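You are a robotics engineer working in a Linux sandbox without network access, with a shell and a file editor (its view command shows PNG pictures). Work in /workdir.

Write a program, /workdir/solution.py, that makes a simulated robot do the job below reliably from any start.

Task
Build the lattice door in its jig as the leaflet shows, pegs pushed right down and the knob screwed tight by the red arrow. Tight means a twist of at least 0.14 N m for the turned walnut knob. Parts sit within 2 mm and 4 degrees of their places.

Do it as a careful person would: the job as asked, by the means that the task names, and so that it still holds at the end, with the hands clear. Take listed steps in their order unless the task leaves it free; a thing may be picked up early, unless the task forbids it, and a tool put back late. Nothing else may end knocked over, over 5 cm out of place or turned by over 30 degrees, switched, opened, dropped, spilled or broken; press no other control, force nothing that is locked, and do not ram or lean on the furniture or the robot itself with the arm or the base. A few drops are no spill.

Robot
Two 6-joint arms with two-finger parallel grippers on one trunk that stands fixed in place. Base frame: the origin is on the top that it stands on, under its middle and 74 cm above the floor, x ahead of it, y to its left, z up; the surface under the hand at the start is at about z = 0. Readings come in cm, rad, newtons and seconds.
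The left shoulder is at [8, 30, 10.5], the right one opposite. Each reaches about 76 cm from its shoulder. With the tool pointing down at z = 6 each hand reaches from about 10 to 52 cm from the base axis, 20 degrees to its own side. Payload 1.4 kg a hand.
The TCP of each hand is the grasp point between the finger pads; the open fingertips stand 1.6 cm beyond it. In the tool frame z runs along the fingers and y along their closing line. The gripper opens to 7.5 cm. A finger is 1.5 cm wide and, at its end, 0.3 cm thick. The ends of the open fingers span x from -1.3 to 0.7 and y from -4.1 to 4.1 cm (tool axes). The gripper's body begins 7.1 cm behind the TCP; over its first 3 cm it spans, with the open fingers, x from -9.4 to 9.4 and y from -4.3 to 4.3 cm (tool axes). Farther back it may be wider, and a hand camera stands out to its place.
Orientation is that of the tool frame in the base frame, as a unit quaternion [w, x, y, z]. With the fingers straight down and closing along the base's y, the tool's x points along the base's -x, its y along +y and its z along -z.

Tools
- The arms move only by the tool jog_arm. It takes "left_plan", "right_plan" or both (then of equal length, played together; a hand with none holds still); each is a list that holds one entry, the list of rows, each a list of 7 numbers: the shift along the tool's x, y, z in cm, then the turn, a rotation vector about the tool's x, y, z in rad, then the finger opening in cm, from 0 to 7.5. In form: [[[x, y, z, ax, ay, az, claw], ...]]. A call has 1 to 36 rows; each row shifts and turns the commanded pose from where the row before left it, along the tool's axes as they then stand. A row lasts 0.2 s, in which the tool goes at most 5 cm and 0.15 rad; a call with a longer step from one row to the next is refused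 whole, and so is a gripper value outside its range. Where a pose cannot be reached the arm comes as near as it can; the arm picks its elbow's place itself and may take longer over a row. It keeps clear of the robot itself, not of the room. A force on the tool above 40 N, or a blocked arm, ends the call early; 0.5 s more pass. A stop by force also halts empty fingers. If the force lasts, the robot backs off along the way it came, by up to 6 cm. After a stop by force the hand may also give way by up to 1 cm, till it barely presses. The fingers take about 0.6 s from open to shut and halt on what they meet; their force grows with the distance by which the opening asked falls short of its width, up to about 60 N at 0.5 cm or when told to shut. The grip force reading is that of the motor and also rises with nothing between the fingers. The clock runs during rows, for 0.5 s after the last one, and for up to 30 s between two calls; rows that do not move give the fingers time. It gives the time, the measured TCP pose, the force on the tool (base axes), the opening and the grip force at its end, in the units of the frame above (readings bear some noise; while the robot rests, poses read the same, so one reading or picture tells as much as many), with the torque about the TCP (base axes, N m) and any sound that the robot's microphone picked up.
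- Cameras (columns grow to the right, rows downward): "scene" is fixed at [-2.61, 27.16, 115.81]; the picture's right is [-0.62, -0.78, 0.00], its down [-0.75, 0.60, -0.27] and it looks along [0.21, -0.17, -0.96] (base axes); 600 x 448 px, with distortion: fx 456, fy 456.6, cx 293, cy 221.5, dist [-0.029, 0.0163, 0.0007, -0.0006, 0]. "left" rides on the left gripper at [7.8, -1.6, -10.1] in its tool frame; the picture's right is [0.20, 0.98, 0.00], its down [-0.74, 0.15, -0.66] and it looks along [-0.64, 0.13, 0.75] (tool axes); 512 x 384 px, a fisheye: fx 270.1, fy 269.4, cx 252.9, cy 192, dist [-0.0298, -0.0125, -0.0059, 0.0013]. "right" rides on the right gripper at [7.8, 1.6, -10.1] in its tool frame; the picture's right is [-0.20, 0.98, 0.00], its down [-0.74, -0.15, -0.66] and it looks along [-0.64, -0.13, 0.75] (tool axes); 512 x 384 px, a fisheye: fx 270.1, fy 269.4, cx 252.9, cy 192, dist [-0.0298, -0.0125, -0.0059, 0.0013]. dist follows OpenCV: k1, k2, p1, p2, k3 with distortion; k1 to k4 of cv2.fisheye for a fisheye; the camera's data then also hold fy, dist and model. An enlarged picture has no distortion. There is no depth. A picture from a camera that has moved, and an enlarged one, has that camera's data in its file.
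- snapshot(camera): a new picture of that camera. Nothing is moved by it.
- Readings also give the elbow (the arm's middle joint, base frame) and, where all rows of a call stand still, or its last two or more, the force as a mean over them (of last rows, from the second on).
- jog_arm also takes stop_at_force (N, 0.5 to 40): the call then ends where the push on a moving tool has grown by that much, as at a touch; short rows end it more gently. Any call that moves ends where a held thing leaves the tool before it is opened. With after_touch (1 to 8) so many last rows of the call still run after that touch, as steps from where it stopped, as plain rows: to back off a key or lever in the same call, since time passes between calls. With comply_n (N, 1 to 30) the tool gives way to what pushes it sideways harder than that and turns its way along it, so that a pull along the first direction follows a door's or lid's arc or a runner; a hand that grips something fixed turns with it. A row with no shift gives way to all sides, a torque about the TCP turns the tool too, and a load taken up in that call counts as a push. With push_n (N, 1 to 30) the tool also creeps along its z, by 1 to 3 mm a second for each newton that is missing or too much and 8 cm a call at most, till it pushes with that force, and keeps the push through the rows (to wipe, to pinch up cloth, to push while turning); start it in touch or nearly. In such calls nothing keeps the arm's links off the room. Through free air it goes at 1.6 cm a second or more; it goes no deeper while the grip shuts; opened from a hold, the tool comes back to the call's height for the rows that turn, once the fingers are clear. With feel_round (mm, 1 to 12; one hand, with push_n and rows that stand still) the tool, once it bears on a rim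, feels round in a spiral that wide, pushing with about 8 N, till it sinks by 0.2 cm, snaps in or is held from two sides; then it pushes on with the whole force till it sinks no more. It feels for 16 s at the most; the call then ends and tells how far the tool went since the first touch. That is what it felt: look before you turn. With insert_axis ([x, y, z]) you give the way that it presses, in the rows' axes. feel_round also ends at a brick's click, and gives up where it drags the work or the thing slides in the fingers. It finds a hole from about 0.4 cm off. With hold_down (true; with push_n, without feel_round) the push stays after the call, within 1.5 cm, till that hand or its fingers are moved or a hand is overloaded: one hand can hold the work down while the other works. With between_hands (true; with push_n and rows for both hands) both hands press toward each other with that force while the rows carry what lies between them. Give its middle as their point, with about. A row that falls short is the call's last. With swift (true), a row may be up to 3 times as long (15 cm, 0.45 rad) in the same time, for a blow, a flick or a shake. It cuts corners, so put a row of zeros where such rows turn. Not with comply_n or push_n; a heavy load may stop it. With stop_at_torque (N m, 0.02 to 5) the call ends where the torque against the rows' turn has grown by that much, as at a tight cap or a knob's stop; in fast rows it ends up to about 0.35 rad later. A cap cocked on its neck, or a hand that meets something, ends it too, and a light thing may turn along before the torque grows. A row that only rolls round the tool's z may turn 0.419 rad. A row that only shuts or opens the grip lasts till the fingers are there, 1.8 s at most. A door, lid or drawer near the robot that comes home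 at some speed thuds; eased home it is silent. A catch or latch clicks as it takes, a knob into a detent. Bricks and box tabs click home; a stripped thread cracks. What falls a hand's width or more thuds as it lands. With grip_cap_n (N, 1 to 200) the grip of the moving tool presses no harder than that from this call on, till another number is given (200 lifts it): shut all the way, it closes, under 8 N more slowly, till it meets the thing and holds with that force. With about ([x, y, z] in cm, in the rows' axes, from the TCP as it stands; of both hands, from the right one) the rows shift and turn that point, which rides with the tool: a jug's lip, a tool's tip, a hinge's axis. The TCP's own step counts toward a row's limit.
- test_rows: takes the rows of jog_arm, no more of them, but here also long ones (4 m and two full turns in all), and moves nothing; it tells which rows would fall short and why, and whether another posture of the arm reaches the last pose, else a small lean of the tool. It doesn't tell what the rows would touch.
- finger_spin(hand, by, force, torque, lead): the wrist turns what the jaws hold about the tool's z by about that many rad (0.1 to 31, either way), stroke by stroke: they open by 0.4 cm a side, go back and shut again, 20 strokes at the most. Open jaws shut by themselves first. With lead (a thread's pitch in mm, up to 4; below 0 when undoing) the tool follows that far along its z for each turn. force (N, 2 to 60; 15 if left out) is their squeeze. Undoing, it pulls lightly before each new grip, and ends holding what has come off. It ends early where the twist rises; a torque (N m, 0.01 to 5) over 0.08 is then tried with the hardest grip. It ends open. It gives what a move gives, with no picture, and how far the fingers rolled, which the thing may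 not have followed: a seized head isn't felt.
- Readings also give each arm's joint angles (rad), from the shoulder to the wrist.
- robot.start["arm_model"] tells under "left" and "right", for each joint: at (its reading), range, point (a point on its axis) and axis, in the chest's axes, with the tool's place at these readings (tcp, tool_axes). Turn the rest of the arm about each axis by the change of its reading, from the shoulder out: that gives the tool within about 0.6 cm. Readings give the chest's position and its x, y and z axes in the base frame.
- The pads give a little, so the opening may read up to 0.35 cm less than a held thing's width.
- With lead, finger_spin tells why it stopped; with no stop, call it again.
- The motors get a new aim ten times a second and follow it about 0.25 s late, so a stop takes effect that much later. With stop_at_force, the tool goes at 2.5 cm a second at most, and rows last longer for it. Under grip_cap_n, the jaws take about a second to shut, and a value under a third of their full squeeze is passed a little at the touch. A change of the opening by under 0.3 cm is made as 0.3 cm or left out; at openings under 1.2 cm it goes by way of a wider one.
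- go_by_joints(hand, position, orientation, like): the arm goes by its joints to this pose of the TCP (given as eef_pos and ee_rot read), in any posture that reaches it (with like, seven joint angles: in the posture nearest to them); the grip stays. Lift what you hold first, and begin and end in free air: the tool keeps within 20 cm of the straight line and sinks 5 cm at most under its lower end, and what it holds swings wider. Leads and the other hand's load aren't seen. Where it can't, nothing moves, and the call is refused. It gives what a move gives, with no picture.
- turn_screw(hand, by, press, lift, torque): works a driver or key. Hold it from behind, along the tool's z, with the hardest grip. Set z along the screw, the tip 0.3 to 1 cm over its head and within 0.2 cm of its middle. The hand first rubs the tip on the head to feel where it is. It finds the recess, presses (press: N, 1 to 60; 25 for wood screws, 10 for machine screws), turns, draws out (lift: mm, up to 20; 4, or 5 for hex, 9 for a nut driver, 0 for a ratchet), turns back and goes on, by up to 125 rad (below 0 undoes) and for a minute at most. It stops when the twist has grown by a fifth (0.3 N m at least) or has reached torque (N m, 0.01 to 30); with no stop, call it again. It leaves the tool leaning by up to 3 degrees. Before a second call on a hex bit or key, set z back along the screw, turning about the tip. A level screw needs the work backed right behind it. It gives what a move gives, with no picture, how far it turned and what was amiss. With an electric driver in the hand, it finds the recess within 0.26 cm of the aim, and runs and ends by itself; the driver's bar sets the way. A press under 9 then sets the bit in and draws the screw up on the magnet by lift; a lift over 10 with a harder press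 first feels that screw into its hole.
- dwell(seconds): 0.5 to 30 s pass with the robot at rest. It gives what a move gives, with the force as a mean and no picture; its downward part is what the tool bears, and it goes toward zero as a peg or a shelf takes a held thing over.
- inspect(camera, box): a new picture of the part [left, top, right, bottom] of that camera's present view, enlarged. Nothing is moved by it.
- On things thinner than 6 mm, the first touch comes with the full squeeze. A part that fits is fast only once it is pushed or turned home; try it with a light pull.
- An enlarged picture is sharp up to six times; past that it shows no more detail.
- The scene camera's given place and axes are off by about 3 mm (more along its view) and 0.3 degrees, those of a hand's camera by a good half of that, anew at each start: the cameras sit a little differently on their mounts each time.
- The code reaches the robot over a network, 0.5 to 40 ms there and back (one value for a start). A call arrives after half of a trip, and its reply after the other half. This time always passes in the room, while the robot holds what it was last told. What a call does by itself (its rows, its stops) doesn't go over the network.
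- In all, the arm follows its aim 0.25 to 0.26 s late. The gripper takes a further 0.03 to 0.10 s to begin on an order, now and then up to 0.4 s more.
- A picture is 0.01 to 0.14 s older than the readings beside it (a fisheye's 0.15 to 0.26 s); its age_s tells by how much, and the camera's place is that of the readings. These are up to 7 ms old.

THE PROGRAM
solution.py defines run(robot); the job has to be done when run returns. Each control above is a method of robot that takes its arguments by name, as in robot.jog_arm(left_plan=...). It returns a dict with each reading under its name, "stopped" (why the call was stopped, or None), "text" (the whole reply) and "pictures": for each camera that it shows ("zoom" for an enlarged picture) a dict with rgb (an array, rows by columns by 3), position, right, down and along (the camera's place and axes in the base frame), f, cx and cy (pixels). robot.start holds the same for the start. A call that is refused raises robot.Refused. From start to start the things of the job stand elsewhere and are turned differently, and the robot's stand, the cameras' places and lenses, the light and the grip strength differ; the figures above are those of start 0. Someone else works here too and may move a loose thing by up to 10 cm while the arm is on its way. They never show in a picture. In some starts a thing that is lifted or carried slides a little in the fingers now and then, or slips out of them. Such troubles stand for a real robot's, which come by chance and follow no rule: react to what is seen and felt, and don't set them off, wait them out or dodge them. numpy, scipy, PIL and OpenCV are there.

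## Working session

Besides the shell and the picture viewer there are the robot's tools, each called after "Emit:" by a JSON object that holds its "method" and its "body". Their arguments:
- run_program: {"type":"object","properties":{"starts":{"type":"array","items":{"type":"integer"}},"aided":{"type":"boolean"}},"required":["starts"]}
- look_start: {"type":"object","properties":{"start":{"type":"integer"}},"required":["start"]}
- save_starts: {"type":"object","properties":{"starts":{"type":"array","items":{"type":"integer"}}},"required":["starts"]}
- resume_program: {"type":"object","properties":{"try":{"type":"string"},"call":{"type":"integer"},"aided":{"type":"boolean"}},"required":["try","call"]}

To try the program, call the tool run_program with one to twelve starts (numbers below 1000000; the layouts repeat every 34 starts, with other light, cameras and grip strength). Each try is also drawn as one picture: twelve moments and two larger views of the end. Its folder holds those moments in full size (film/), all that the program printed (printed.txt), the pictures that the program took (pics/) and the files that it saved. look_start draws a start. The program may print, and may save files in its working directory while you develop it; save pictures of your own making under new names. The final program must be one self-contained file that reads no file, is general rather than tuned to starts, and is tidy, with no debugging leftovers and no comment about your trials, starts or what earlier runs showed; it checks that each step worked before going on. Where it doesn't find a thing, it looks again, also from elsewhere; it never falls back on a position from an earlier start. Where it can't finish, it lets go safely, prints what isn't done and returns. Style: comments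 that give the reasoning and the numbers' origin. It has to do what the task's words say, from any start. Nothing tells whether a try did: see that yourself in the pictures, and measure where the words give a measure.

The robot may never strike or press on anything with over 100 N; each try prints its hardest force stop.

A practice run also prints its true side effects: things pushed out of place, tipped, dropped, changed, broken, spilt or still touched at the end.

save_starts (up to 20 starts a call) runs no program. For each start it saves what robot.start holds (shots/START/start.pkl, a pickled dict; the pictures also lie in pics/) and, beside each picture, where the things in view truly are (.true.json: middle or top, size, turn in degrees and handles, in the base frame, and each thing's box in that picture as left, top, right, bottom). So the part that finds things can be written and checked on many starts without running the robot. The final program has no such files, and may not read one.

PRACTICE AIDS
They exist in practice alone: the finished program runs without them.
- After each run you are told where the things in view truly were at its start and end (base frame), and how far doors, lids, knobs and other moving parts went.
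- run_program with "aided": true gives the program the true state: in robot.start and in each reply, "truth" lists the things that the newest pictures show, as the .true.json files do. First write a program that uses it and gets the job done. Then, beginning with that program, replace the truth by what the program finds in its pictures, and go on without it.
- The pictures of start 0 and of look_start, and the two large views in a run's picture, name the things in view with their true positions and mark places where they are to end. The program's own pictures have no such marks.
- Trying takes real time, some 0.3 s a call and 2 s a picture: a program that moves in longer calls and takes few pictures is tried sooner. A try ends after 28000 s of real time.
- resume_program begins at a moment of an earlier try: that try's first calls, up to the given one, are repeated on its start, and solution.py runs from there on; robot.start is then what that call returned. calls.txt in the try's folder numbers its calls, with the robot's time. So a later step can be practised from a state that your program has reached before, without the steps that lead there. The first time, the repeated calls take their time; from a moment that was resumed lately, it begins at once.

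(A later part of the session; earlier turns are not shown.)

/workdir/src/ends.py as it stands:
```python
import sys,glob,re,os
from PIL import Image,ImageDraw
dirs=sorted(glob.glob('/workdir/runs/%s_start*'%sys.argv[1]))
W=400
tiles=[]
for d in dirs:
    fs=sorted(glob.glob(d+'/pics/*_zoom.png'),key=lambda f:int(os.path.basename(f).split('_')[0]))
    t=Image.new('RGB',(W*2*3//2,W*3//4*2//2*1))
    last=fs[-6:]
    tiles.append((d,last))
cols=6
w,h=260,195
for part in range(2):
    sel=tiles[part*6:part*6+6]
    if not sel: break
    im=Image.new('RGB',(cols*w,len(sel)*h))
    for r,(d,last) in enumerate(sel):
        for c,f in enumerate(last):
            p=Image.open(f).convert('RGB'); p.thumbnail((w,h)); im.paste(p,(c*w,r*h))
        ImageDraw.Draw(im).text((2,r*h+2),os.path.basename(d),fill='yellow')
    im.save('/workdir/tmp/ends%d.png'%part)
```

```bash
cd /workdir; cat parts/60_handling.py parts/85_knob.py
```

```text
# ------------------------------------------------------------------------------- taking and putting down

HOVER = 4.0  # height over a grip from which a hand takes its last look and comes down
SPARES = (2.0, 1.0, 0.55)  # by how much the fingers open wider than a part: amply, or else more narrowly
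STEEP = -0.58  # the tool's z has to point down this much, or the palm meets the bench


def stance(arm, room, kind, where, grip, spare):
    """The tool's pose in which this arm has that grip on a part at this pose, with room to open; or None."""
    tools, options = where @ kind.twins @ grip.tool, []
    for tool in tools[tools[:, 2, 2] < STEEP]:
        q = arm.reach(tool, 0.12)
        above = None if q is None else arm.reach(raised(tool, HOVER), 0.1)
        if above is not None:
            options.append((0.2 * abs(q[5]) - min(slack(q), 0.5), tool, q, above))
    for _, tool, q, above in sorted(options, key=lambda option: option[0]):
        openings = (min(grip.width + share * spare, 7.8) for share in (1.3, 0.6, 0))
        if all(room.clearance(arm.spheres(q, opening, False)) > -0.05 for opening in openings):
            if arm.allowed(q) and arm.allowed(above):
                return tool
    return None


def close_ups(bench, arm, kind, where):
    """A view of the part as far as it lies ahead of the fingers, and for a long part a nearer one too."""
    points = carried(inv(arm.tool) @ where, kind.spheres)[:, :3]
    xs, views = points[:, 0], []
    for far in (30, 5)[:1 + (kind.half[0] > 5)]:
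        ahead = points[(xs > min(-2.5, xs.max() - 3)) & (xs < max(far, xs.min() + 4))]
        views.append(bench.view(arm, np.vstack([apply(arm.tool, ahead + 2 * way) for way in (X, Y, -X, -Y)])))
    return views


def ends_show(kind, fit):
    """A part that has been shifted along its length fits its long edges just as well, and maybe a notch too. So
    the outline across the end that is best in view has to show, and the other if it is over 25 px long."""
    lengths, agreed = np.zeros((2, 2))
    for trace in fit.traces:
        rows = kind.shape.rows[trace.row]
        across = trace.length * trace.outline * (np.abs(unit(rows[:, 3:6])[:, 0]) < 0.8)
        ends = across * (np.outer((-1, 1), rows[:, 0]) > kind.half[0] - 0.25)
        lengths, agreed = lengths + ends.sum(axis=1), agreed + ends @ trace.agreed
    fit.ends = np.round(agreed / (lengths + 1e-9), 2), lengths.astype(int)  #DBG
    return np.all(agreed >= 0.12 * lengths * (lengths >= min(lengths.max(), 25)))


def slid(views, kind, where, others):
    """Few edges tell where a part lies along its length, so a fit may miss that; try it at one place after another."""
    starts = [where @ pose(along * X) for along in np.arange(-1.5, 1.6, 0.25)]
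    doubt = [0.1, 0.02, 0.02, 0.005, 0.002, 0.002]
    fits = [match(views, [(kind.shape, start)], start, doubt, others) for start in starts]
    found = [(fit.score, fit.motion @ start) for fit, start in zip(fits, starts) if fit.sound and ends_show(kind, fit)]
    log("  slid", [(round(s, 2), round((inv(where) @ w)[0, 3], 2)) for s, w in found])  #DBG
    return max(found, key=lambda entry: entry[0], default=(0, None))[1]


def sight(bench, arm, thing, doubt):
    """Fit a loose part anew; someone may have moved it. If it has not gone far, it still rests on the same ground,
    so it tells the hand's height too."""
    kind, others = thing.kind, bench.bodies(-0.25) + [(t.kind.shape, t.pose, -0.05) for t in bench.loose]
    views = close_ups(bench, arm, kind, thing.pose) + [bench.view(arm) for _ in range(int(kind.half[0] > 5))]
    before = arm.tool  #DBG
    # Near the bases, the two arms disagree by up to 1 cm, and a fit does not find a small part from so far off.
    for offset in (0 * X, X, -X, Y, -Y)[:1 + 4 * kind.round]:
        start = shifted(thing.pose, 0.8 * offset)
        fit = arm.locate(views, [(kind.shape, start)], others, looseness(arm, thing, doubt))
        if fit:
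            break
    if offset.any(): log("  OFFSET", offset, bool(fit))  #DBG
    dump("sight", views[0], fit)  #DBG
    if fit: log("  sight %.2f %d" % (fit.score, fit.support), deg(untwist(inv(thing.pose) @ fit.motion @ thing.pose)), "arm", (arm.tool - before)[:3, 3], "ends", kind.round or (ends_show(kind, fit), *fit.ends))  #DBG
    moved = fit and fit.motion @ start
    doubted = len(bench.failures(thing.place, 0.7)) > 2  # and found here each time
    if fit and kind.round:  # its turn about its own axis does not show
        moved[:3, :3] = swung(thing.pose[:3, 2], moved[:3, 2]) @ thing.pose[:3, :3]
    elif fit and not (ends_show(kind, fit) or doubted):
        moved = slid(views, kind, moved, others)
    limits = [1.5, 1.5 if kind.round else 1, 1] + [math.pi if doubted else 0.4] * 3
    if moved is None or np.any(np.abs(untwist(inv(thing.pose) @ moved)) > limits):
        raise Trouble(f"the {kind.name} is not where it was")
    thing.pose = moved


def squared(kind, hold):
    """A hold as the shut pads leave it: the part midway between them, and square to them."""
    axes = hold[:3, :3]
    if kind.round:
        now, then = axes[:, 2], unit(axes[:, 2] * [1, 0, 1])
    else:
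        now = axes[:, np.abs(axes[1]).argmax()]
        then = np.sign(now[1]) * Y
    square = pose(1.1 * Z, swung(now, then)) @ pose(-1.1 * Z) @ hold
    return shifted(square, -square[1, 3] * Y)


def measure_hold(bench, arm, views=None, doubt=1.0):
    """Fit the held part. It may have slid or tipped between the pads, but hardly in any other way."""
    kind, tool = arm.load, arm.tool
    views = views or close_ups(bench, arm, kind, tool @ arm.hold)
    fit = match(views, [(kind.shape, tool @ arm.hold)], tool @ pose(1.1 * Z),
                np.multiply([0.12, 0.04, 0.1, 0.012, 0.03, 0.012], doubt), bench.bodies(-0.03))
    for view in views: dump("hold", view, fit)  #DBG
    hold = inv(tool) @ fit.motion @ tool @ arm.hold
    log("  hold %.2f %d" % (fit.score, fit.support), deg(untwist(pose(-1.1 * Z) @ hold @ inv(arm.hold) @ pose(1.1 * Z))), "sd", fit.covariance is not None and deg(np.sqrt(np.diag(fit.covariance))))  #DBG
    if not fit.sound:
        return False
    arm.hold = hold
    return True


def come_down(bench, arm, thing, grasp):
    """From the hover, come down by sight till the tool has the pose grasp in a part's frame."""
    sight(bench, arm, thing, 0.4)
    arm.steer(raised(thing.pose @ grasp, 1.7))
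    sight(bench, arm, thing, 0.1)
    for height in (0.6, 0):
        arm.steer(raised(thing.pose @ grasp, height))
    if gap(arm.tool, thing.pose @ grasp)[0] > 0.5:
        log("  miss", (arm.tool - thing.pose @ grasp)[:3, 3], arm.lag)  #DBG
        raise Trouble(f"the fingers met something beside the {thing.kind.name}")


def close_on(bench, arm, thing, grip, grasp, press=0.0):
    """Come down on a part and shut. With press, the hand is aimed that much lower, so that fingertips that should
    skim the ground surely do."""
    come_down(bench, arm, thing, grasp)
    arm.settle(thing.pose @ grasp, 0.08, 3)
    log("  grasp miss", deg(untwist(inv(thing.pose @ grasp) @ arm.tool)), "sag", (arm.aim - arm.read)[:3, 3], press)  #DBG
    if press:
        arm.glide([shifted(thing.pose @ grasp, -press * Z)])
    arm.play(opening=0, rest=2, grip_cap_n=200)
    width = (grip.after or grip).width
    log("  width", arm.width, width, arm.reply[arm.name + "_finger_force"])  #DBG
    # The pads give, so the opening reads a little under the part's width.
    if not max(0.15, width - 0.4) < arm.width < width + 0.1:
        arm.play(opening=grip.width + SPARES[1], rest=2)
        raise Trouble(f"the fingers did not get the {thing.kind.name} squarely")
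    arm.load, arm.hold = thing.kind, squared(thing.kind, inv(arm.tool) @ thing.pose)


def take(bench, arm, thing, grip, spare):
    """Pick a loose part up, and learn how it sits in the fingers. If that fails, its place needs a look."""
    kind = thing.kind
    tool = stance(arm, bench.room(arm, thing, parked=True), kind, thing.pose, grip, spare)
    tips, underside = ((spheres @ [0, 0, 1, -1]).min() for spheres in (
        carried(tool, hand_spheres(grip.width + spare)), carried(thing.pose, kind.spheres)))
    bench.misses.append((thing.place, tool))
    bench.travel(arm, raised(tool, HOVER), grip.width + spare)
    bench.loose.remove(thing)
    bench.hints.append(thing.place)
    close_on(bench, arm, thing, grip, inv(thing.pose) @ tool, 0.3 * (tips < underside + 0.15 and kind is not KNOB))
    arm.rise(HOVER + 0.5)
    seen = measure_hold(bench, arm, doubt=3 if grip.after else 1) or measure_hold(bench, arm, doubt=3)
    if not seen and kind is not PEG:  # the fingers may hide a peg
        raise Trouble(f"the {kind.name} is not to be seen in the fingers")
    bench.hints.pop()
    bench.misses = [miss for miss in bench.misses if np.linalg.norm(miss[0] - bench.misses[-1][0]) > 2]


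def shove(bench, arm, thing, start, behind, end):
    """Push a part along with the shut fingertips, through these poses in its frame. They give up once they trail
    by 2.5 cm, which takes about 7 N. The part then needs a look."""
    bench.misses.append((thing.place, thing.pose @ start))
    bench.travel(arm, raised(thing.pose @ start, HOVER), 0)
    bench.loose.remove(thing)
    bench.hints.append(thing.place)
    come_down(bench, arm, thing, start)
    for goal in thing.pose @ np.array([behind] + line(behind, end, 1)):
        arm.glide([goal])
        log("  shove", (arm.tool - goal)[:3, 3], arm.reply[arm.name + "_wrist_force"])  #DBG
        if gap(arm.tool, goal)[0] > 2.5:
            break
    arm.move(arm.tool @ inv(end) @ blend(end, start, 0.1))
    arm.rise(HOVER + 1)


def let_go(arm, spare):
    """Open the fingers and draw them out."""
    arm.load = arm.hold = None
    arm.play(opening=arm.width + spare + 0.1, rest=2)
    arm.rise(HOVER + 0.5)


def carry_over(bench, arm, grip, where, height=HOVER):
    """Carry the held part to above this pose, which it then has in place of any twin."""
    kind = arm.load
    tool = stance(arm, bench.room(arm, parked=True), kind, where, grip, SPARES[2])
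    if tool is None:
        raise Trouble(f"there is no room to put the {kind.name} down")
    arm.hold = min(arm.hold @ kind.twins, key=lambda hold: gap(tool @ hold, where)[1])
    bench.travel(arm, shifted(where, height * Z) @ inv(arm.hold))


def set_down(bench, arm, grip, where):
    """Put the held part on the mat. The arm is soft, so aiming 0.2 cm too low just makes sure of the touch."""
    carry_over(bench, arm, grip, where)
    measure_hold(bench, arm, doubt=1.5)
    for height in (1.5, 0.4, -0.2):
        arm.steer(shifted(where, height * Z) @ inv(arm.hold))
    log("  set down", deg(untwist(inv(where) @ arm.tool @ arm.hold)))  #DBG
    if (arm.tool @ arm.hold - where)[2, 3] > 0.9:
        bench.misses.append((where[:3, 3], arm.tool))
        bench.hints.append(where[:3, 3])
        raise Trouble(f"something lies under the {arm.load.name}")
    bench.loose.append(Thing(arm.load, shifted(where, (arm.tool @ arm.hold - where)[:3, 3] * [1, 1, 0])))
    let_go(arm, SPARES[0])


def hand_over(bench, giver, held, where, grip):
    """Let the other hand take the held part over in the air, with that grip."""
    kind, taker = giver.load, bench.other(giver)
    carry_over(bench, giver, held, where, 0)
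    measure_hold(bench, giver, doubt=1.5)
    thing, room = Thing(kind, giver.tool @ giver.hold), bench.room(taker)
    room.spheres = giver.spheres(giver.q, loaded=False) + [0, 0, 0, 0.2]
    tool = stance(taker, room, kind, thing.pose, grip, SPARES[0])
    if tool is None:
        raise Trouble(f"the {kind.name} has slid too far to be handed over")
    hover = inverse(taker.base, taker.aim_for(raised(tool, HOVER)))
    taker.swing(bench.route(taker, hover, bench.room(taker)), grip.width + SPARES[0])
    close_on(bench, taker, thing, grip, inv(thing.pose) @ tool)
    let_go(giver, SPARES[0])
    bench.park(giver)
    if not measure_hold(bench, taker, doubt=2):
        raise Trouble(f"the {kind.name} is not to be seen in the fingers")


# ------------------------------------------------------------------------------------------------ the knob

# The knob is turned by the wrist, stroke by stroke. The pads slip on it at about 0.01 N m for each newton of grip,
# so a gentle grip cannot harm a thread that binds, and a firm one gives twice the 0.14 N m that is asked.
GENTLE, FIRM = 10, 26
TIGHT = 0.22  # the twist that has to be felt beyond that of the free knob, well clear of the reading's noise
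STARTED = 0.6  # how far the knob has to go down once its thread meets the stud's; a turn is 0.1 cm


def sweep(bench, arm, knob, where, hold):
    """The angles, in steps of 0.1 rad, between which the hand can be turned clockwise about the knob's axis."""
    room = bench.room(arm, knob)

    def free(angle):
        q = arm.reach(where @ turned(angle * Z) @ inv(hold), 0.15)
        return q is not None and room.clearance(arm.spheres(q, 5, False)) > 0.2 and arm.allowed(q)

    return [max(itertools.takewhile(free, way * 0.1 * np.arange(40)), key=abs, default=0.0) for way in (1, -1)]


def turn_about(arm, where, hold, angles, down=0.0):
    """Turn the hand about the knob's axis from one angle to another, pressing down. Returns the twist then felt."""
    angles = np.linspace(*angles, 1 + math.ceil(abs(angles[1] - angles[0]) / 0.13))
    arm.glide([where @ turned(angle * Z) @ inv(hold) for angle in angles], [(hold[:3, 3], -down * Z)] * len(angles))
    return arm.reply[arm.name + "_ft_torque"][2]


def start_thread(bench, arm, where, watched):
    """Set the knob on its stud, where it sinks 0.2 cm below the stud's top, and give it a first turn. From then
    on it must not be lifted, as the door would come along."""
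    entry = LEADS[KNOB].entry
    for attempt in range(6):
        guide = Guide(arm, where, 1, 1)
        for height in (1.2, 0.4):
            guide.steer(height=entry + height)
            align(bench, arm, watched)
        guide.state.update(height=entry + 0.25)
        arm.settle(guide.tool(**guide.state), 0.04, 6)
        guide.tell("above")  #DBG
        pushes = (1 + 0.4 * attempt) * np.array([(1, 0), (0, 1), (-1, 0), (0, -1), (0, 0)])
        guide.go((3, dict(height=STARTED)), (2, dict(down=2.5)), *[(2, dict(forth=a, aside=b)) for a, b in pushes])
        align(bench, arm, watched)
        guide.tell("seen")  #DBG
        if guide.height() < (entry + STARTED) / 2 and np.linalg.norm(guide.offset()) < 0.2:
            break
        guide.go((2, dict(down=0)), (4, dict(height=entry + 1.2)))
    else:
        raise Trouble("the knob does not go on its stud")
    bench.park(bench.other(arm))
    knob, hold, arm.load, arm.hold = Thing(KNOB, shifted(where, STARTED * Z)), arm.hold, None, None
    bench.loose.append(knob)
    arm.play(grip_cap_n=GENTLE)
    turn_about(arm, knob.pose, hold, (0, sweep(bench, arm, knob, knob.pose, hold)[1]), 2.5)
    let_go(arm, SPARES[0])


def knob_height(bench, arm, where, height):
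    """Learn where the hand is, and measure how high the knob stands over its place, if it shows there."""
    where = shifted(where, height * Z)
    views = close_ups(bench, arm, KNOB, where) + [bench.view(arm)]
    before = arm.tool  #DBG
    arm.locate(views, door(bench), [(KNOB.shape, where, 0.2)])
    fit = match(views[:1], [(KNOB.shape, where)], where, [0.04, 0.04, 0.15, 0.003, 0.003, 1e-4], bench.bodies(-0.02))
    log("  knob %.2f %d" % (fit.score, fit.support), (fit.motion @ where - where)[:3, 3] + height * Z, "arm", (arm.tool - before)[:3, 3])  #DBG
    dump("knob", views[0], fit)  #DBG
    return height + (fit.motion @ where - where)[2, 3] if fit.sound else None


def screw_home(bench, slot, knob):
    """Run the knob down its stud with a gentle grip, and once it is seen to be down, turn it with a firm one till
    the twist has been felt three times. The twist swings as the pads slip, so it is read every 0.25 rad."""
    where, ways = slot_pose(bench, slot), ways_to_fit(bench, slot, knob)
    if not ways:
        raise Trouble("there is no room to turn the knob")
    _, arm, grip, *_ = ways[bench.setbacks // 2 % len(ways)]
    bench.park(bench.other(arm))
    hold = inv(stance(arm, bench.room(arm, knob, parked=True), KNOB, where, grip, SPARES[1])) @ where
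    first, last = sweep(bench, arm, knob, where, hold)
    log("  sweep", arm.name, first, last)  #DBG
    bench.travel(arm, shifted(where @ turned(first * Z) @ inv(hold), HOVER * Z), 5)
    bench.loose.remove(knob)
    bench.hints.append(knob.place)
    height, free, felt, firm = np.clip(knob.place[2] - where[2, 3], 0, STARTED), [], [], FIRM
    for _ in range(round(90 / max(first - last, 1))):  # over twice the turns that it takes
        height = knob_height(bench, arm, where, height)
        if height is None:
            raise Trouble("the knob is not on its stud")
        here = shifted(where, max(height, 0) * Z)
        arm.steer(here @ turned(first * Z) @ inv(hold))
        arm.settle(here @ turned(first * Z) @ inv(hold), 0.06, 3)
        arm.play(opening=0, grip_cap_n=GENTLE if height > 0.1 else firm)
        if abs(arm.width - 2 * KNOB.half[0] + 0.1) > 0.3:
            raise Trouble("the fingers did not get the knob")
        if height > 0.1:
            free.append(turn_about(arm, here, hold, (first, last), 2))
            log("  free", free[-1], arm.width, arm.reply[arm.name + "_finger_force"])  #DBG
        else:
            angles = np.linspace(first, last, 1 + math.ceil((first - last) / 0.25))
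            idle = np.median(free or 0.05)
            twists = (turn_about(arm, here, hold, pair, 1) - idle for pair in zip(angles, angles[1:]))
            twists = (log("  twist %.2f" % t, arm.reply[arm.name + "_finger_force"]) or t for t in twists)  #DBG
            felt += itertools.islice((value for value in twists if value > TIGHT), 3 - len(felt))
            firm += 6 * (height < 0.04)
        arm.play(opening=5)
        if len(felt) == 3:
            arm.rise(HOVER)
            confirm(bench, arm, slot)
            print(f"The knob is down and took a twist of {min(felt):.2f} N m.")
            return bench.hints.pop()
        turn_about(arm, here, hold, (last, first))
    raise Trouble("the knob does not come tight")
```

```bash
cd /workdir; cat parts/40_bench.py; cat src/x70.py; cat src/x72.py; cat build.py; ls src
```

```text
# --------------------------------------------------------------------------------------------- the bench

# The bench's top about the jig, which is screwed to its middle. Walls stand behind its far and left edges.
BENCH_X, BENCH_Y = (-37, 39), (-59, 59)


class Thing:
    """A part that has been seen, and the evidence with which it was made out."""

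    def __init__(self, kind, where, evidence=0.0):
        self.kind, self.pose, self.evidence = kind, where, evidence

    @property
    def place(self):
        return self.pose[:3, 3]

    def boxes(self):
        stud = [(self.pose @ pose(STUD), (0.3, 0.3, 0.4))] if self.kind is STUDDED else []
        return [(self.pose, self.kind.half)] + stud


def block_boxes(shape, where):
    return [(where @ pose((b.corners.max(axis=0) + b.corners.min(axis=0)) / 2), np.ptp(b.corners, axis=0) / 2)
            for b in shape.blocks]


def distance_between(spheres, others):
    return (cdist(spheres[:, :3], others[:, :3]) - spheres[:, 3:] - others[:, 3]).min()


class Room:
    """Boxes, each a (pose, half sizes), and spheres that an arm has to keep off."""

    def __init__(self, boxes, spheres=np.zeros((0, 4))):
        self.back = np.array([inv(where)[:3] for where, _ in boxes], np.float32)
        self.halves, self.spheres = np.array([half for _, half in boxes], np.float32)[..., None], spheres

    def clearance(self, spheres):
        local = np.abs(self.back[..., :3] @ spheres[:, :3].T.astype(np.float32) + self.back[..., 3:]) - self.halves
        distance = np.sqrt(np.sum(np.maximum(local, 0) ** 2, axis=1)) + np.minimum(local.max(axis=1), 0)
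        least = (distance - spheres[:, 3]).min()
        if len(self.spheres):
            least = min(least, distance_between(self.spheres, spheres))
        return float(least)

    def heights(self, points):
        """The height of the boxes' tops over these points, each box taken as if it were level."""
        heights = np.zeros(len(points))
        for back, half in zip(self.back, self.halves[..., 0]):
            middle, up = -back[:, :3].T @ back[:, 3], np.abs(back[:, 2])
            near = np.flatnonzero(np.abs(points[:, :2] - middle[:2]).max(axis=1) < np.linalg.norm(half))
            local = (points[near, :2] - middle[:2]) @ back[:, :2].T
            near = near[np.all((np.abs(local) <= half) | (up > 0.7), axis=1)]
            heights[near] = np.maximum(heights[near], middle[2] + up @ half)
        return heights


def framing(arm, tool, points):
    """What it costs to have these points low in the picture, where the fingers are, or beyond its rim."""
    local = apply(inv(tool @ arm.mount), points)
    flat = local[:, :2] / local[:, 2:]
    return 0.6 * flat[:, 1].mean() + 3 * np.maximum(np.abs(flat - (0, -0.8)) - (0.85, 0.6), 0).max()


class Bench:
    """What is known to stand where, and the ways of the arms among it."""

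    def __init__(self, robot):
        self.robot, self.arms = robot, [Arm(robot, "right"), Arm(robot, "left")]
        self.jig = self.tray = self.leaflet = None
        self.loose, self.placed = [], {}
        self.hints, self.surveys = [], 0  # places that need another look, and how often all was looked over
        self.misses = []  # the place and the tool's pose wherever taking or putting down has failed
        self.setbacks = 0  # troubles since the last part went in
        self.rng = np.random.default_rng(0)

    @property
    def clock(self):
        return max(arm.reply["time_s"] for arm in self.arms)

    def other(self, arm):
        return self.arms[arm is self.arms[0]]

    def fixtures(self, combs=True):
        """The boxes of all that a loose part may rest on."""
        boxes = [(pose(-5 * Z), (300, 300, 5))]
        if self.jig is not None:
            boxes += block_boxes(JIG, self.jig)
        if self.tray is not None:
            boxes += block_boxes(TRAY, self.tray)[:None if combs else 2]
        return boxes + [b for thing in self.placed.values() for b in thing.boxes()]

    def bodies(self, margin):
        """What is fixed or built in, as it blocks a view."""
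        shapes = [(JIG, self.jig)] + [(thing.kind.shape, thing.pose) for thing in self.placed.values()]
        return [(shape, where, margin) for shape, where in shapes + [(TRAY, self.tray)] if where is not None]

    def parts(self):
        """All the parts, as they block a view."""
        return [(thing.kind.shape, thing.pose, 0.1) for thing in (*self.loose, *self.placed.values())]

    def failures(self, place, within):
        """The poses in which a hand has failed near a place."""
        return [tool for at, tool in self.misses if np.linalg.norm(at - place) < within]

    def room(self, arm, without=None, parked=False):
        """All that this arm has to keep off, but for one thing; the other arm as it stands, or once parked."""
        boxes = self.fixtures() + [b for thing in self.loose if thing is not without for b in thing.boxes()]
        feet = [a.foot * [1, 1, 0] for a in self.arms]
        for foot in feet:
            boxes += [(pose(foot), (4.4, 4.4, 16)), (pose(foot), (4, 10.5, 0.7))]
        pole = pose(np.mean(feet, axis=0) - [8, 1, 0])  # it stands between the arms on a round foot and slants back
        boxes += [(pole, (5.3, 5.3, 5)), (shifted(pole, -1.5 * X), (5, 4.5, 60))]
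        if self.jig is None:
            boxes += [(pose(100 * X), (50, 300, 35)), (pose(89 * Y), (300, 50, 300))]  # keep near the middle
        else:
            boxes += [(self.jig @ pose((BENCH_X[1] + 52) * X), (50, 300, 300)),
                      (self.jig @ pose((BENCH_Y[1] + 51.5) * Y), (300, 50, 300))]
            # Till the leaflet is found, it may be anywhere behind the jig.
            boxes.append(self.leaflet or (self.jig @ pose((37, 5, 0)), (20, 40, 35)))
        other = self.other(arm)
        return Room(boxes, other.spheres(self.home(other) if parked else other.q) + [0, 0, 0, 0.5])

    def route(self, arm, end, room):
        """Postures from here to the end between which the way is free: straight, lifted or drawn in, or else
        along two trees of random postures that are grown from both ends till they meet."""
        start = inverse(arm.base, arm.aim)
        needed = min(1.2, *(room.clearance(arm.spheres(q)) - 0.3 for q in (start, end)))

        def free(a, b):
            count = math.ceil(np.abs(b - a) @ [45, 45, 35, 20, 20, 12] / 2.5) + 1
            return all(room.clearance(arm.spheres(q)) > needed for q in np.linspace(a, b, count))

        def candidates():
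            yield from [[]] + [[lifted((start + end) / 2, by)] for by in (0.1, 0.25)]
            yield from ([lifted(start, by), lifted(end, by)] for by in (0.12, 0.3))
            yield from ([folded(start)], [folded(end)], [folded(start), folded(end)])
            yield [lifted(start, 0.2), folded(start), folded(end), lifted(end, 0.2)]
            trees = [[start]], [[end]]
            for _ in range(250):
                via = self.rng.dirichlet((1, 1, 1)) @ [start, end, folded(start)]
                via += self.rng.normal(0, [0.4, 0.25, 0.25, 0.2, 0.2, 0.5])
                ways = [min(tree, key=lambda way: np.abs(way[-1] - via).sum()) for tree in trees]
                joined = [slack(via) > 0.1 and free(via, way[-1]) for way in ways]
                if all(joined):
                    log("  RRT", arm.name, _, len(ways[0]), len(ways[1]))  #DBG
                    yield ways[0][1:] + [via] + ways[1][:0:-1]
                else:
                    for tree, way in itertools.compress(zip(trees, ways), joined):
                        tree.append(way + [via])

        ways = ([start, *way, end] for way in candidates())
        for postures in itertools.islice((way for way in ways if all(map(free, way, way[1:]))), 16):
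            objection = arm.objection(postures, arm.opening)
            if not objection:
                return postures
            log("  OBJECTION", len(postures), objection[:150])  #DBG
            if "no clear posture" in objection:
                arm.refusals += [end] * ("body" in objection)
                break
        raise Trouble(f"there is no free way for the {arm.name} arm")

    def travel(self, arm, goal, opening=None):
        """Take the tool through free air to a true pose, with the other arm out of the way."""
        self.park(self.other(arm))
        arm.swing(self.route(arm, inverse(arm.base, arm.aim_for(goal)), self.room(arm)), opening)

    def home(self, arm):
        """Folded, and turned outward if the jig lies on this arm's side, where there is room for that."""
        outward = self.jig is not None and arm.side * self.jig[1, 3] > 0
        return FOLDED + outward * arm.side * 0.8 * np.eye(6)[0]

    def park(self, arm):
        if np.abs(arm.q - self.home(arm)).max() > 0.1:
            arm.swing(self.route(arm, self.home(arm), self.room(arm)))

    def vantages(self, arm, points, distance, side=Z):
        """Poses of the tool, with their postures, in which the camera has some points about that far off.
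        Views from near the given side that have all points clear of the hand and the arm come first."""
        found, points = [], np.reshape(points, (-1, 3))
        for yaw, lean, cant, row in itertools.product(np.arange(12) * math.pi / 6, np.arange(-0.4, 0.81, 0.2),
                                                      (-0.5, -0.25, 0, 0.25, 0.5), (-0.65, -0.35)):
            sight = arm.mount[:3, :3] @ unit(np.array([0, row, 1]))
            axes = rot(yaw * Z) @ DOWN @ rot(-lean * Y) @ rot(cant * X)
            tool = pose(points.mean(axis=0) - axes @ (arm.mount[:3, 3] + distance * sight), axes)
            q = arm.reach(tool, 0.1) if tool[2, 3] > 7 else None
            if q is not None:
                cost = 2 * math.acos(min(1.0, -side @ axes @ sight)) + 0.12 * np.abs(q - arm.q).sum()
                cost += framing(arm, tool, points)
                if np.linalg.norm(points - arm.foot, axis=1).min() < 25:
                    cost += 4 * shaded(apply(tool, arm.mount[:3, 3]), points, arm.trunk(q)).mean()
                found.append((cost, tool, q))
        return [entry[1:] for entry in sorted(found, key=lambda entry: entry[0])]

    def go_to_one(self, arm, choices, shun=None):
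        """Go to the first of these vantages that is free: with the other arm parked, or else clear of the spheres
        through which it is going to move."""
        if shun is None:
            self.park(self.other(arm))
        room = self.room(arm)
        for tool, q in choices:
            spheres = arm.spheres(q)
            if room.clearance(spheres) > 2 and (shun is None or distance_between(spheres, shun) > 3.5):
                try:
                    postures = self.route(arm, inverse(arm.base, arm.aim_for(tool)), room)
                except Trouble:
                    continue
                arm.swing(postures)
                return True
        return False

    def view(self, arm, points=None):
        """A picture in which the arms count as blocking."""
        view, other = arm.look(points), self.other(arm)
        balls = other.spheres(other.q, loaded=False)
        view.balls = np.vstack([balls[balls[:, 3] > 1.5] + [0, 0, 0, 0.5], other.trunk(other.q), arm.trunk(arm.q)])
        view.blockers += other.bodies()
        keep_view(arm, view)  #DBG
        return view


def revive(robot,cp):
    robot=Counted(robot,0,900);bench=restore(robot,cp);bench.robot=robot
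    for a in bench.arms:
        a.robot=robot;a.reply=robot.start;a.note(reading_pose(robot.start,a.name));a.aim=a.read;a.astray=True;a.lag=np.zeros(6)
        a.opening=a.width=min(robot.start[a.name+'_width'],7.5);a.load=a.hold=None
    return bench
def truth(bench,tag):
    r=bench.robot.snapshot(camera='scene')
    print(tag)
    for t in r['truth']:
        if any(k in t['name'] for k in ('rail','stile','peg')): print('  ',{k:v for k,v in t.items() if k not in('box','handles','size')})
def run(robot):
    bench=revive(robot,'/workdir/runs/045_start34/cp_750.pkl')
    pegs=STEPS[3]
    for s in pegs[:2]: bench.placed[s]=Thing(PEG,slot_pose(bench,s))
    for at in ([27.978,-22.223],[41.451,-21.179]):
        bench.loose.remove(min((t for t in bench.loose if t.kind is PEG),key=lambda t:np.linalg.norm(t.place[:2]-at)))
    for a in bench.arms: bench.park(a)
    truth(bench,'start')
    right,left=bench.arms
    where=slot_pose(bench,pegs[2])
    pts=apply(bench.jig,[(x,-11.05,2) for x in (-11,0,11)])
    for side in (unit(bench.jig[:3,:3]@[0,-1,0.5]),unit(bench.jig[:3,:3]@[1,-0.3,0.7])):
        for arm in (right,left):
            if any(bench.go_to_one(arm,bench.vantages(arm,pts,d,side)[:6]) for d in (22,28)):
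                for k,p in enumerate((pts,pts[:1]+np.array([X,Y,-X,-Y])*3,pts[2:]+np.array([X,Y,-X,-Y])*3)):
                    v=bench.view(arm,p);_n[0]+=1;Image.fromarray(v.rgb.astype(np.uint8)).save('v%02d.png'%_n[0])
                break
    arm=left
    top=shifted(where,bench.jig[:3,:3]@[-1.5,0,-1.2])
    tool=stance(arm,bench.room(arm,parked=True),PEG,where,PEG.grips[0],SPARES[2])
    bench.travel(arm,raised(tool,6),0)
    tamp(arm,top)
    for a in bench.arms: bench.park(a)
    truth(bench,'tamped')
def revive(robot,cp):
    robot=Counted(robot,0,900);bench=restore(robot,cp);bench.robot=robot
    for a in bench.arms:
        a.robot=robot;a.reply=robot.start;a.note(reading_pose(robot.start,a.name));a.aim=a.read;a.astray=True;a.lag=np.zeros(6)
        a.opening=a.width=min(robot.start[a.name+'_width'],7.5);a.load=a.hold=None
    return bench
def truth(bench,tag):
    r=bench.robot.snapshot(camera='scene')
    print(tag)
    for t in r['truth']:
        if any(k in t['name'] for k in ('rail','stile','peg')): print('  ',{k:v for k,v in t.items() if k not in('box','handles','size')})
def run(robot):
    robot=Counted(robot,0,900);bench=restore(robot,'/workdir/runs/045_start34/cp_750.pkl');bench.robot=robot
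    for k in range(4):
        bench.setbacks=int(k==3)
        persist(bench,fit_one,tries=2)
    for a in bench.arms: bench.park(a)
    truth(bench,'after')
import glob,sys,re
src=''.join(open(f).read() for f in sorted(glob.glob('/workdir/parts/*.py')))
args=sys.argv[1:]
if args and args[0]=='final':
    src=''.join(l for l in src.splitlines(True) if '#DBG' not in l)
else:
    src+='\n'+open('/workdir/src/dbg.py').read()
    for a in args: src+='\n'+open(a).read()
open('/workdir/solution.py','w').write(src.rstrip()+'\n')
compile(src,'solution.py','exec')
c1.py
c10.py
c11.py
c12.py
c13.py
c2.py
c3.py
c4.py
c5.py
c6.py
c7.py
c8.py
c9.py
dbg.py
dv.py
e1.py
e10.py
e11.py
e12.py
e13.py
e14.py
e15.py
e16.py
e2.py
e3.py
e4.py
e5.py
e50.py
e6.py
e60.py
e61.py
e62.py
e63.py
e64.py
e65.py
e7.py
e70.py
e71.py
e72.py
e8.py
e9.py
ed.py
ends.py
kin0.py
l1.py
m1.py
names.py
p50.py
pics.py
plot.py
r1.py
s40.py
s41.py
s42.py
s43.py
stub.py
t1.py
t10.py
t11.py
t12.py
t13.py
t14.py
t15.py
t16.py
t17.py
t18.py
t19.py
t2.py
t20.py
t21.py
t22.py
t23.py
t24.py
t25.py
t25b.py
t25c.py
t26.py
t27.py
t28.py
t29.py
t3.py
t30.py
t4.py
t5.py
t6.py
t7.py
t8.py
t9.py
x70.py
x71.py
x72.py
x73.py
x80.py
xlib.py
xv.py
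```

```bash
cd /workdir; python3 src/ends.py 052; ls tmp/ends*.png
```

```text
tmp/ends0.png
tmp/ends1.png
```

View /workdir/tmp/ends0.png

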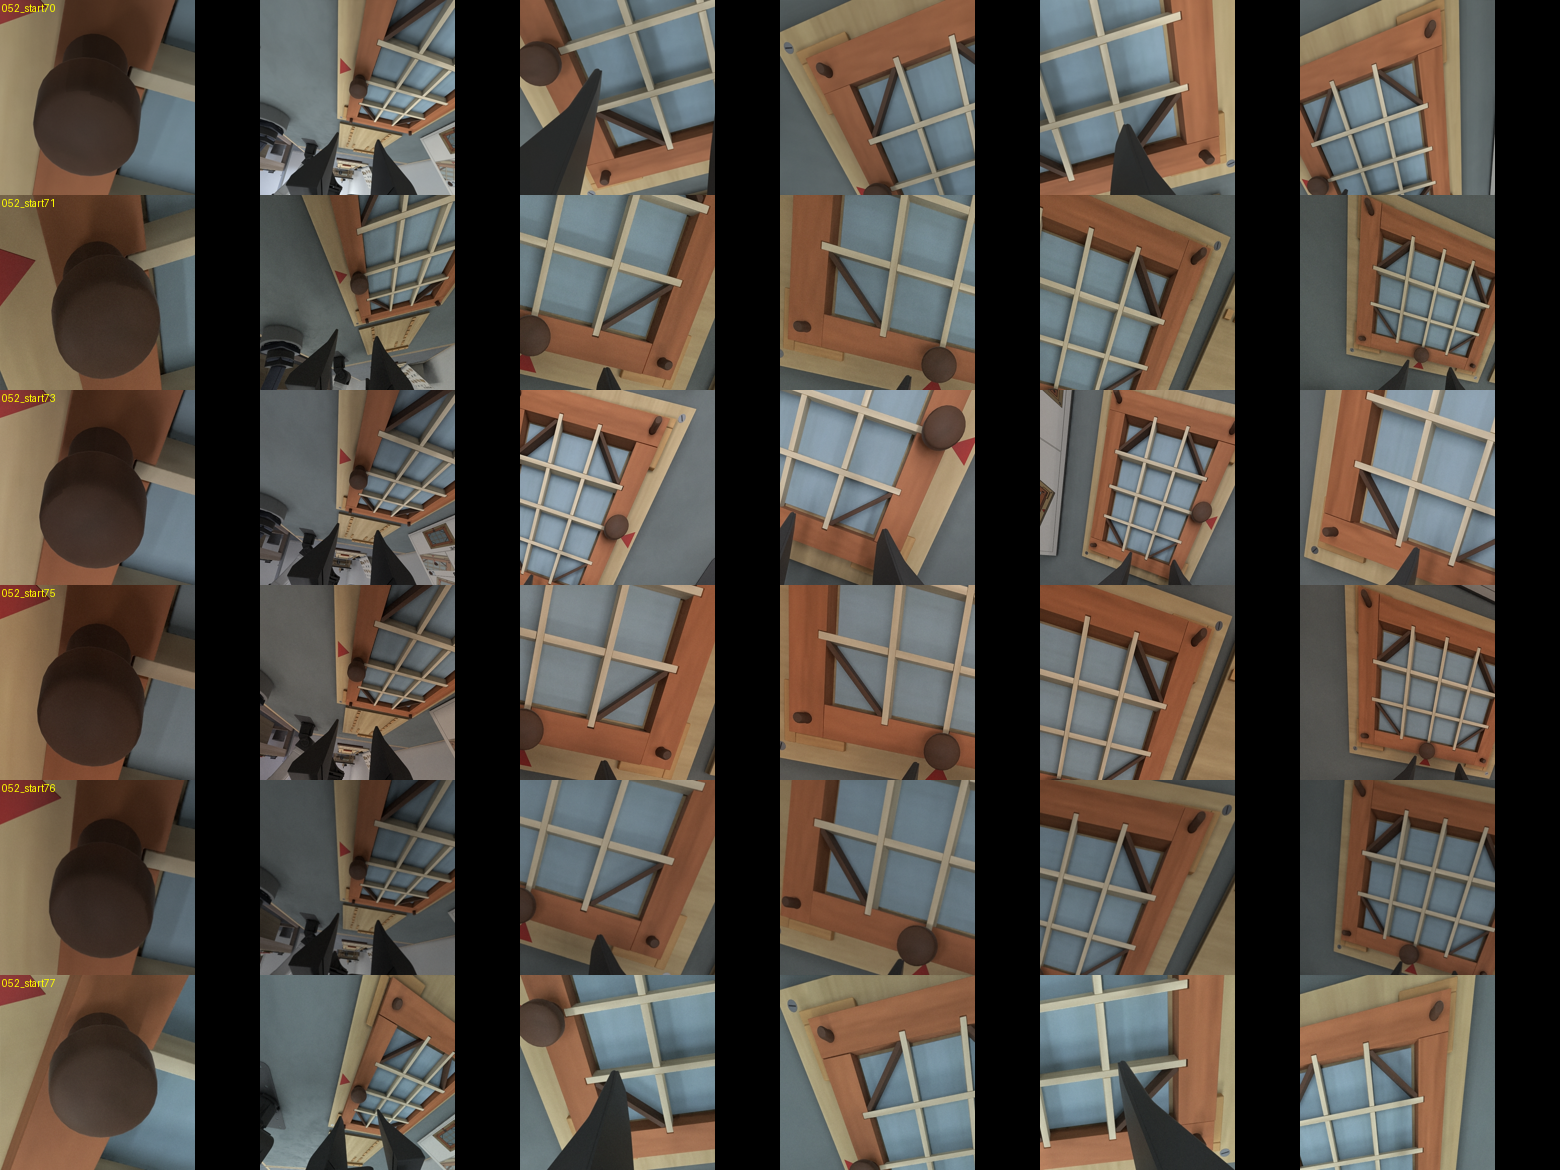

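View /workdir/tmp/ends1.png

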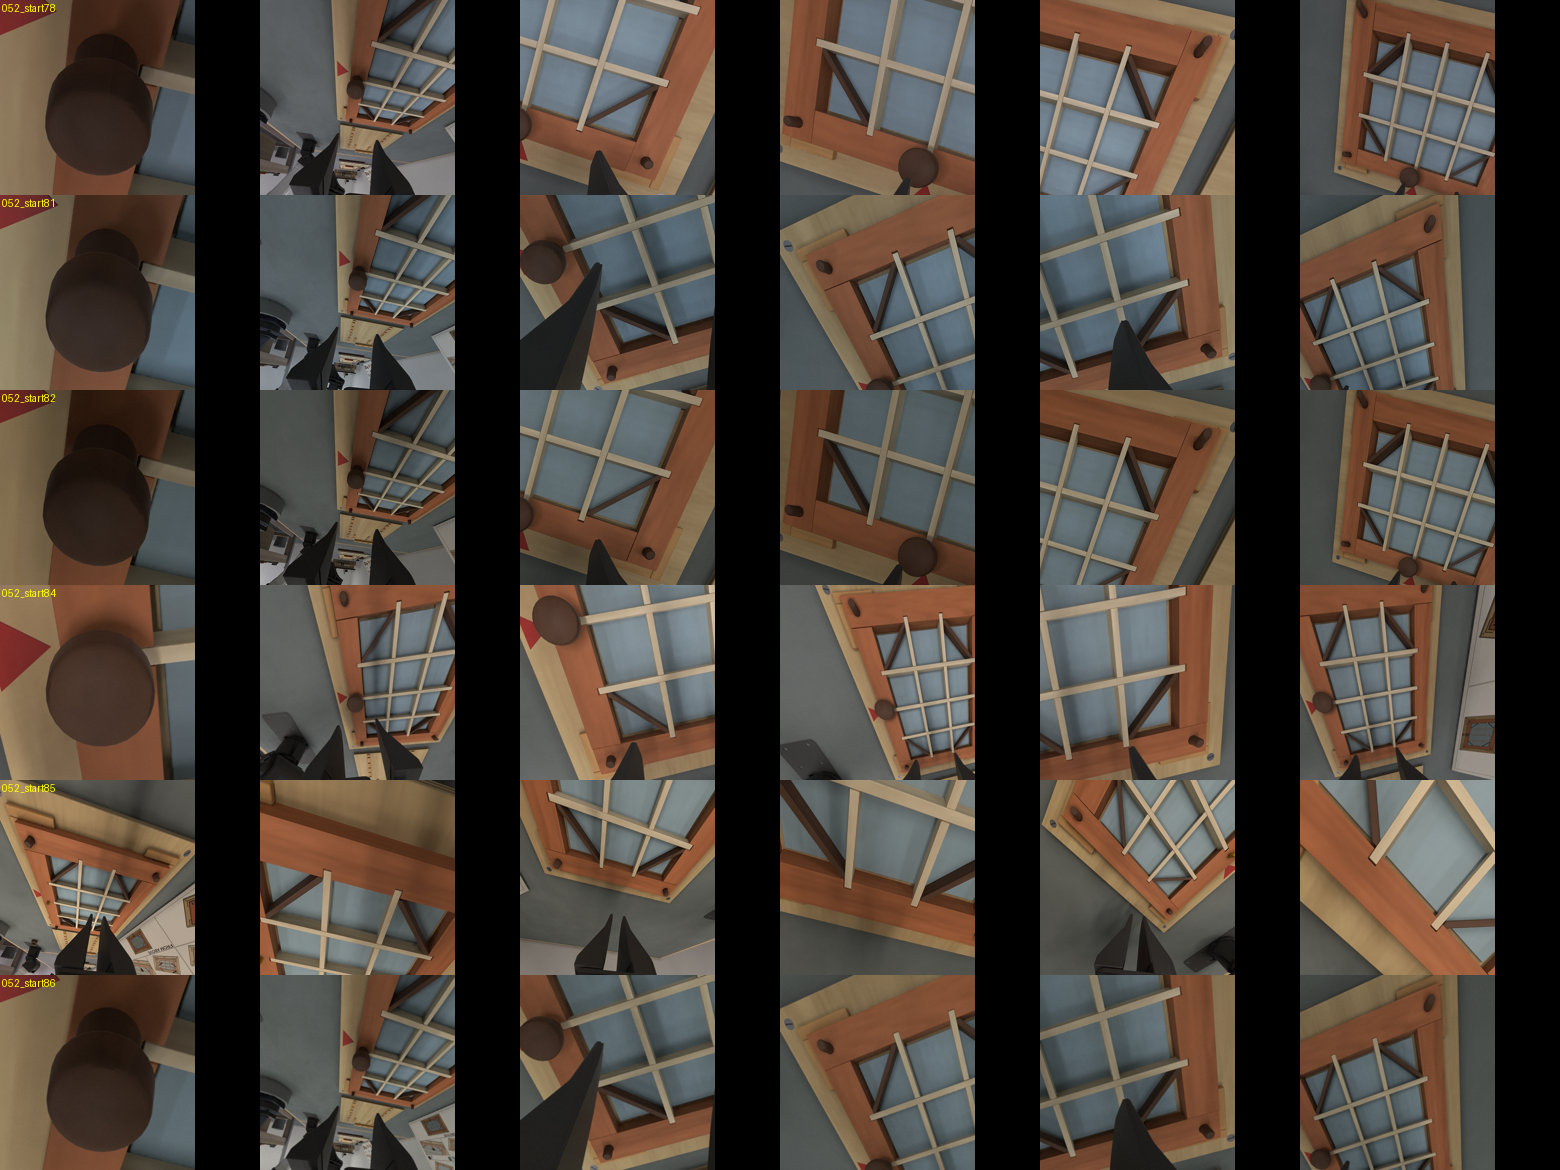

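```bash
cd /workdir; cat src/dbg.py; cat src/stub.py; cat src/p50.py | head -60; ls runs/053_start85 | head -30; grep -n "" runs/052_start85/printed.txt | head -40
```

```text
import pickle, time
from PIL import Image
np.set_printoptions(precision=3,suppress=True,linewidth=200)
def draw(view,traces=(),k=1,gain=1.3):
    im=cv2.resize(np.clip(view.rgb*float(gain),0,255).astype(np.uint8),None,fx=k,fy=k,interpolation=cv2.INTER_CUBIC)
    for t in traces:
        if t.view is not view: continue
        ag=getattr(t,'agreed',np.ones(len(t.pixels)))
        for p,a in zip(t.pixels,ag):
            cv2.circle(im,tuple(int(round(x)) for x in ((p+.5)*k-.5)*16),16,(0,255,0) if a>.3 else (255,255,0) if a>.1 else (255,0,0),-1,cv2.LINE_AA,4)
    return im
_n=[0]
def dump(tag,view,*fits):
    if tag in NODUMP: return
    _n[0]+=1
    Image.fromarray(draw(view,[t for f in fits if f for t in f.traces])).save('d%04d_%s.jpg'%(_n[0],tag),quality=88)
def deg(six): return np.r_[six[:3],np.degrees(six[3:])]

VIEWS=[]
def keep_view(arm,view):
    view.arm=arm.name;view.number=len(VIEWS);view.q=arm.q;view.width=arm.width;VIEWS.append(view)
def pack(v):
    return dict(rgb=v.rgb,f=v.f,cx=v.centre[0],cy=v.centre[1],camera=v.camera,pal=(v.palette.offset,v.palette.gain,v.palette.doubt),balls=v.balls,
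      blockers=[(1 if s is FINGERS[1] else -1 if s is FINGERS[-1] else 0,w,m) for s,w,m in v.blockers if s in (FINGERS[1],FINGERS[-1],PALM)],arm=v.arm,q=v.q,width=v.width,seed=tuple(getattr(v,'seed',())))
def unpack(d):
    p=Palette();p.offset,p.gain,p.doubt=d['pal']
    v=View(d,d['camera'],p,[(FINGERS[k] if k else PALM,w,m) for k,w,m in d['blockers']]);v.balls=d['balls'];v.arm=d['arm'];v.q=d['q'];v.width=d['width'];v.seed=d.get('seed');return v
def save(name,**k): pickle.dump(k,open(name,'wb'))
_log=[None]
def log(*a):
    if _log[0] is None: _log[0]=open('log.txt','w');_log.append(time.time())
    print('%4d'%(time.time()-_log[1]),*a,file=_log[0],flush=True)

class Counted:
    def __init__(s,robot,n=0,limit=3600): watchdog(limit);s.r=robot;s.n=n;s.start=robot.start;s.Refused=robot.Refused
    def __getattr__(s,k):
        f=getattr(s.r,k)
        def g(**a):
            s.n+=1;return f(**a)
        return g
def _ids(robot):
    o={'robot':robot,'Bench':Bench,'Arm':Arm,'Thing':Thing,'Palette':Palette}
    for i,k in enumerate(KINDS): o['k%d'%i]=k
    for i,k in enumerate(s for st in STEPS for s in st): o['s%d'%i]=k
    return o
def checkpoint(bench,tag):
    robot=bench.arms[0].robot;ids={id(v):k for k,v in _ids(robot).items()}
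    class P(pickle.Pickler):
        def persistent_id(s,o): return ids.get(id(o))
    for a in bench.arms: a.reply={k:v for k,v in a.reply.items() if k!='pictures'}
    with open('cp_%d.pkl'%robot.n,'wb') as f: P(f).dump(bench)
    log('CHECKPOINT',robot.n,tag)
def restore(robot,path):
    ids=_ids(robot)
    class U(pickle.Unpickler):
        def persistent_load(s,k): return ids[k]
    if robot is not None: robot.n=int(path.split('_')[-1][:-4])
    return U(open(path,'rb')).load()
def face(t):
    up=t.pose[2,:3];k=np.abs(up).argmax();return ('+' if up[k]>0 else '-')+'xyz'[k]
def inventory(bench):
    log([sum(t.kind is k for t in bench.loose) for k in KINDS],' '.join('%s%s(%.0f,%.0f,%.1f)'%(t.kind.name[:3],face(t),*t.place) for t in bench.loose))
NODUMP=('align','spot','mount','side')
import signal, threading, os, sys
def watchdog(seconds):
    def boom(*a): raise SystemExit('watchdog')
    try: signal.signal(signal.SIGALRM,boom);signal.alarm(seconds)
    except ValueError: pass
    t=threading.Timer(seconds+20,lambda:os._exit(3));t.daemon=True;t.start()
import sys,pickle,time,json,glob
sys.path.insert(0,'/workdir')
import solution as S
from solution import *
S.log=lambda *a:None
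class Rb:
    Refused=KeyError
    def test_rows(s,**k): return dict(text='every row is in reach')
    def __init__(s,n): s.start=pickle.load(open(f'/workdir/shots/{n}/start.pkl','rb'))
def play(self,aims=(),opening=None,rest=1,**k):
    if opening is not None: self.opening=opening
    self.width=self.opening if not self.load else self.width
    aims=list(aims)
    if aims: self.aim=aims[-1];self.note(self.aim)
Arm.play=play
def blank(y0,n=0):
    b=Bench(Rb(n));b.jig=pose((34,y0,0));b.tray=pose((33,y0-30,0))
    b.leaflet=(pose((60,y0+5,0),rot(0.52*Y))@pose((7.7,0,15)),(8,22,16))
    for a in b.arms: a.errors[:]=0;a.play([forward(a.base,b.home(a))[0]])
    return b
def run(robot):
    robot=Counted(robot,limit=400);b=Bench(robot)
    cases=[(0,[0.873,-0.282,2.334,1.254,-0.132,0.534]),(0,[1.059,-0.537,2.413,1.181,-0.038,0.9]),(1,[-1.229,0.507,1.641,1.19,0.548,-1.143])]
    def test(a,aims,op):
        rows=[untwist(inv(x)@y).tolist()+[op] for x,y in zip([a.aim]+aims,aims)]
        return robot.test_rows(**{a.name+'_plan':[rows]})['text'][:200]
    def probe(a,qh,tag):
        hover=forward(a.base,qh)[0]
        top=inverse(a.base,raised(hover,2))
        P=[a.q,folded(qh),top]
        way=[forward(a.base,q)[0] for x,y in zip(P,P[1:]) for q in np.linspace(x,y,9)[1:]]
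        for op in (5.0,):
            print(' ',tag,'descent',op,test(a,way+[raised(hover,2-0.5*i) for i in range(1,13)],op))
        for d in (1,2,3,4):
            q=inverse(a.base,raised(hover,-d));P=[a.q,folded(q),lifted(q,.15),q]
            print(' ',tag,'joint',d,test(a,[forward(a.base,q)[0] for x,y in zip(P,P[1:]) for q in np.linspace(x,y,13)[1:]],5.0))
    for k,qh in cases:
        print('CASE');probe(b.arms[k],np.array(qh),'start')
    for a in b.arms: b.park(a)
    for k,qh in cases:
        a=b.arms[k];qh=np.array(qh);hover=forward(a.base,qh)[0]
        print('CASE');probe(a,qh,'parked')
        a.swing([a.q,folded(qh)],4.8);probe(a,qh,'turned')
        a.swing([a.q,inverse(a.base,raised(hover,1))],4.8);probe(a,qh,'there')
        print(a.reply[a.name+'_joint angles'],a.q)
        a.swing([a.q,folded(qh),FOLDED])
calls.txt
cp_330.pkl
d0001_id.jpg
d0002_id.jpg
d0003_id.jpg
d0004_id.jpg
d0005_id.jpg
d0006_id.jpg
d0007_id.jpg
d0008_id.jpg
d0009_id.jpg
d0010_id.jpg
d0011_id.jpg
d0012_id.jpg
d0013_id.jpg
d0014_id.jpg
d0015_id.jpg
d0016_id.jpg
d0017_id.jpg
d0018_id.jpg
film
film.png
log.txt
pics
printed.txt
solution.py
1:Setback at 797 s: the right arm was stopped: stopped in row 6 (right hand): the held thing left the tool; the commanded pose is now the measured one.
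2:Setback at 1784 s: no knob was to be had.
3:Setback at 1873 s: no knob was to be had.
4:Setback at 1977 s: no knob was to be had.
5:Setback at 2093 s: no knob was to be had.
6:Setback at 2203 s: no knob was to be had.
7:Setback at 2306 s: no knob was to be had.
8:Setback at 2413 s: no knob was to be had.
9:Setback at 2518 s: no knob was to be had.
10:Setback at 2602 s: no knob was to be had.
11:Setback at 2715 s: no knob was to be had.
12:Setback at 2816 s: no knob was to be had.
13:Setback at 2922 s: no knob was to be had.
14:Setback at 3039 s: no knob was to be had.
15:Setback at 3142 s: no knob was to be had.
16:Setback at 3239 s: no knob was to be had.
17:Setback at 3344 s: no knob was to be had.
18:Setback at 3446 s: no knob was to be had.
19:Setback at 3564 s: no knob was to be had.
20:Setback at 3670 s: no knob was to be had.
21:Setback at 3772 s: no knob was to be had.
22:Stopped, as no knob was to be had. Not fitted: 1 x knob
```

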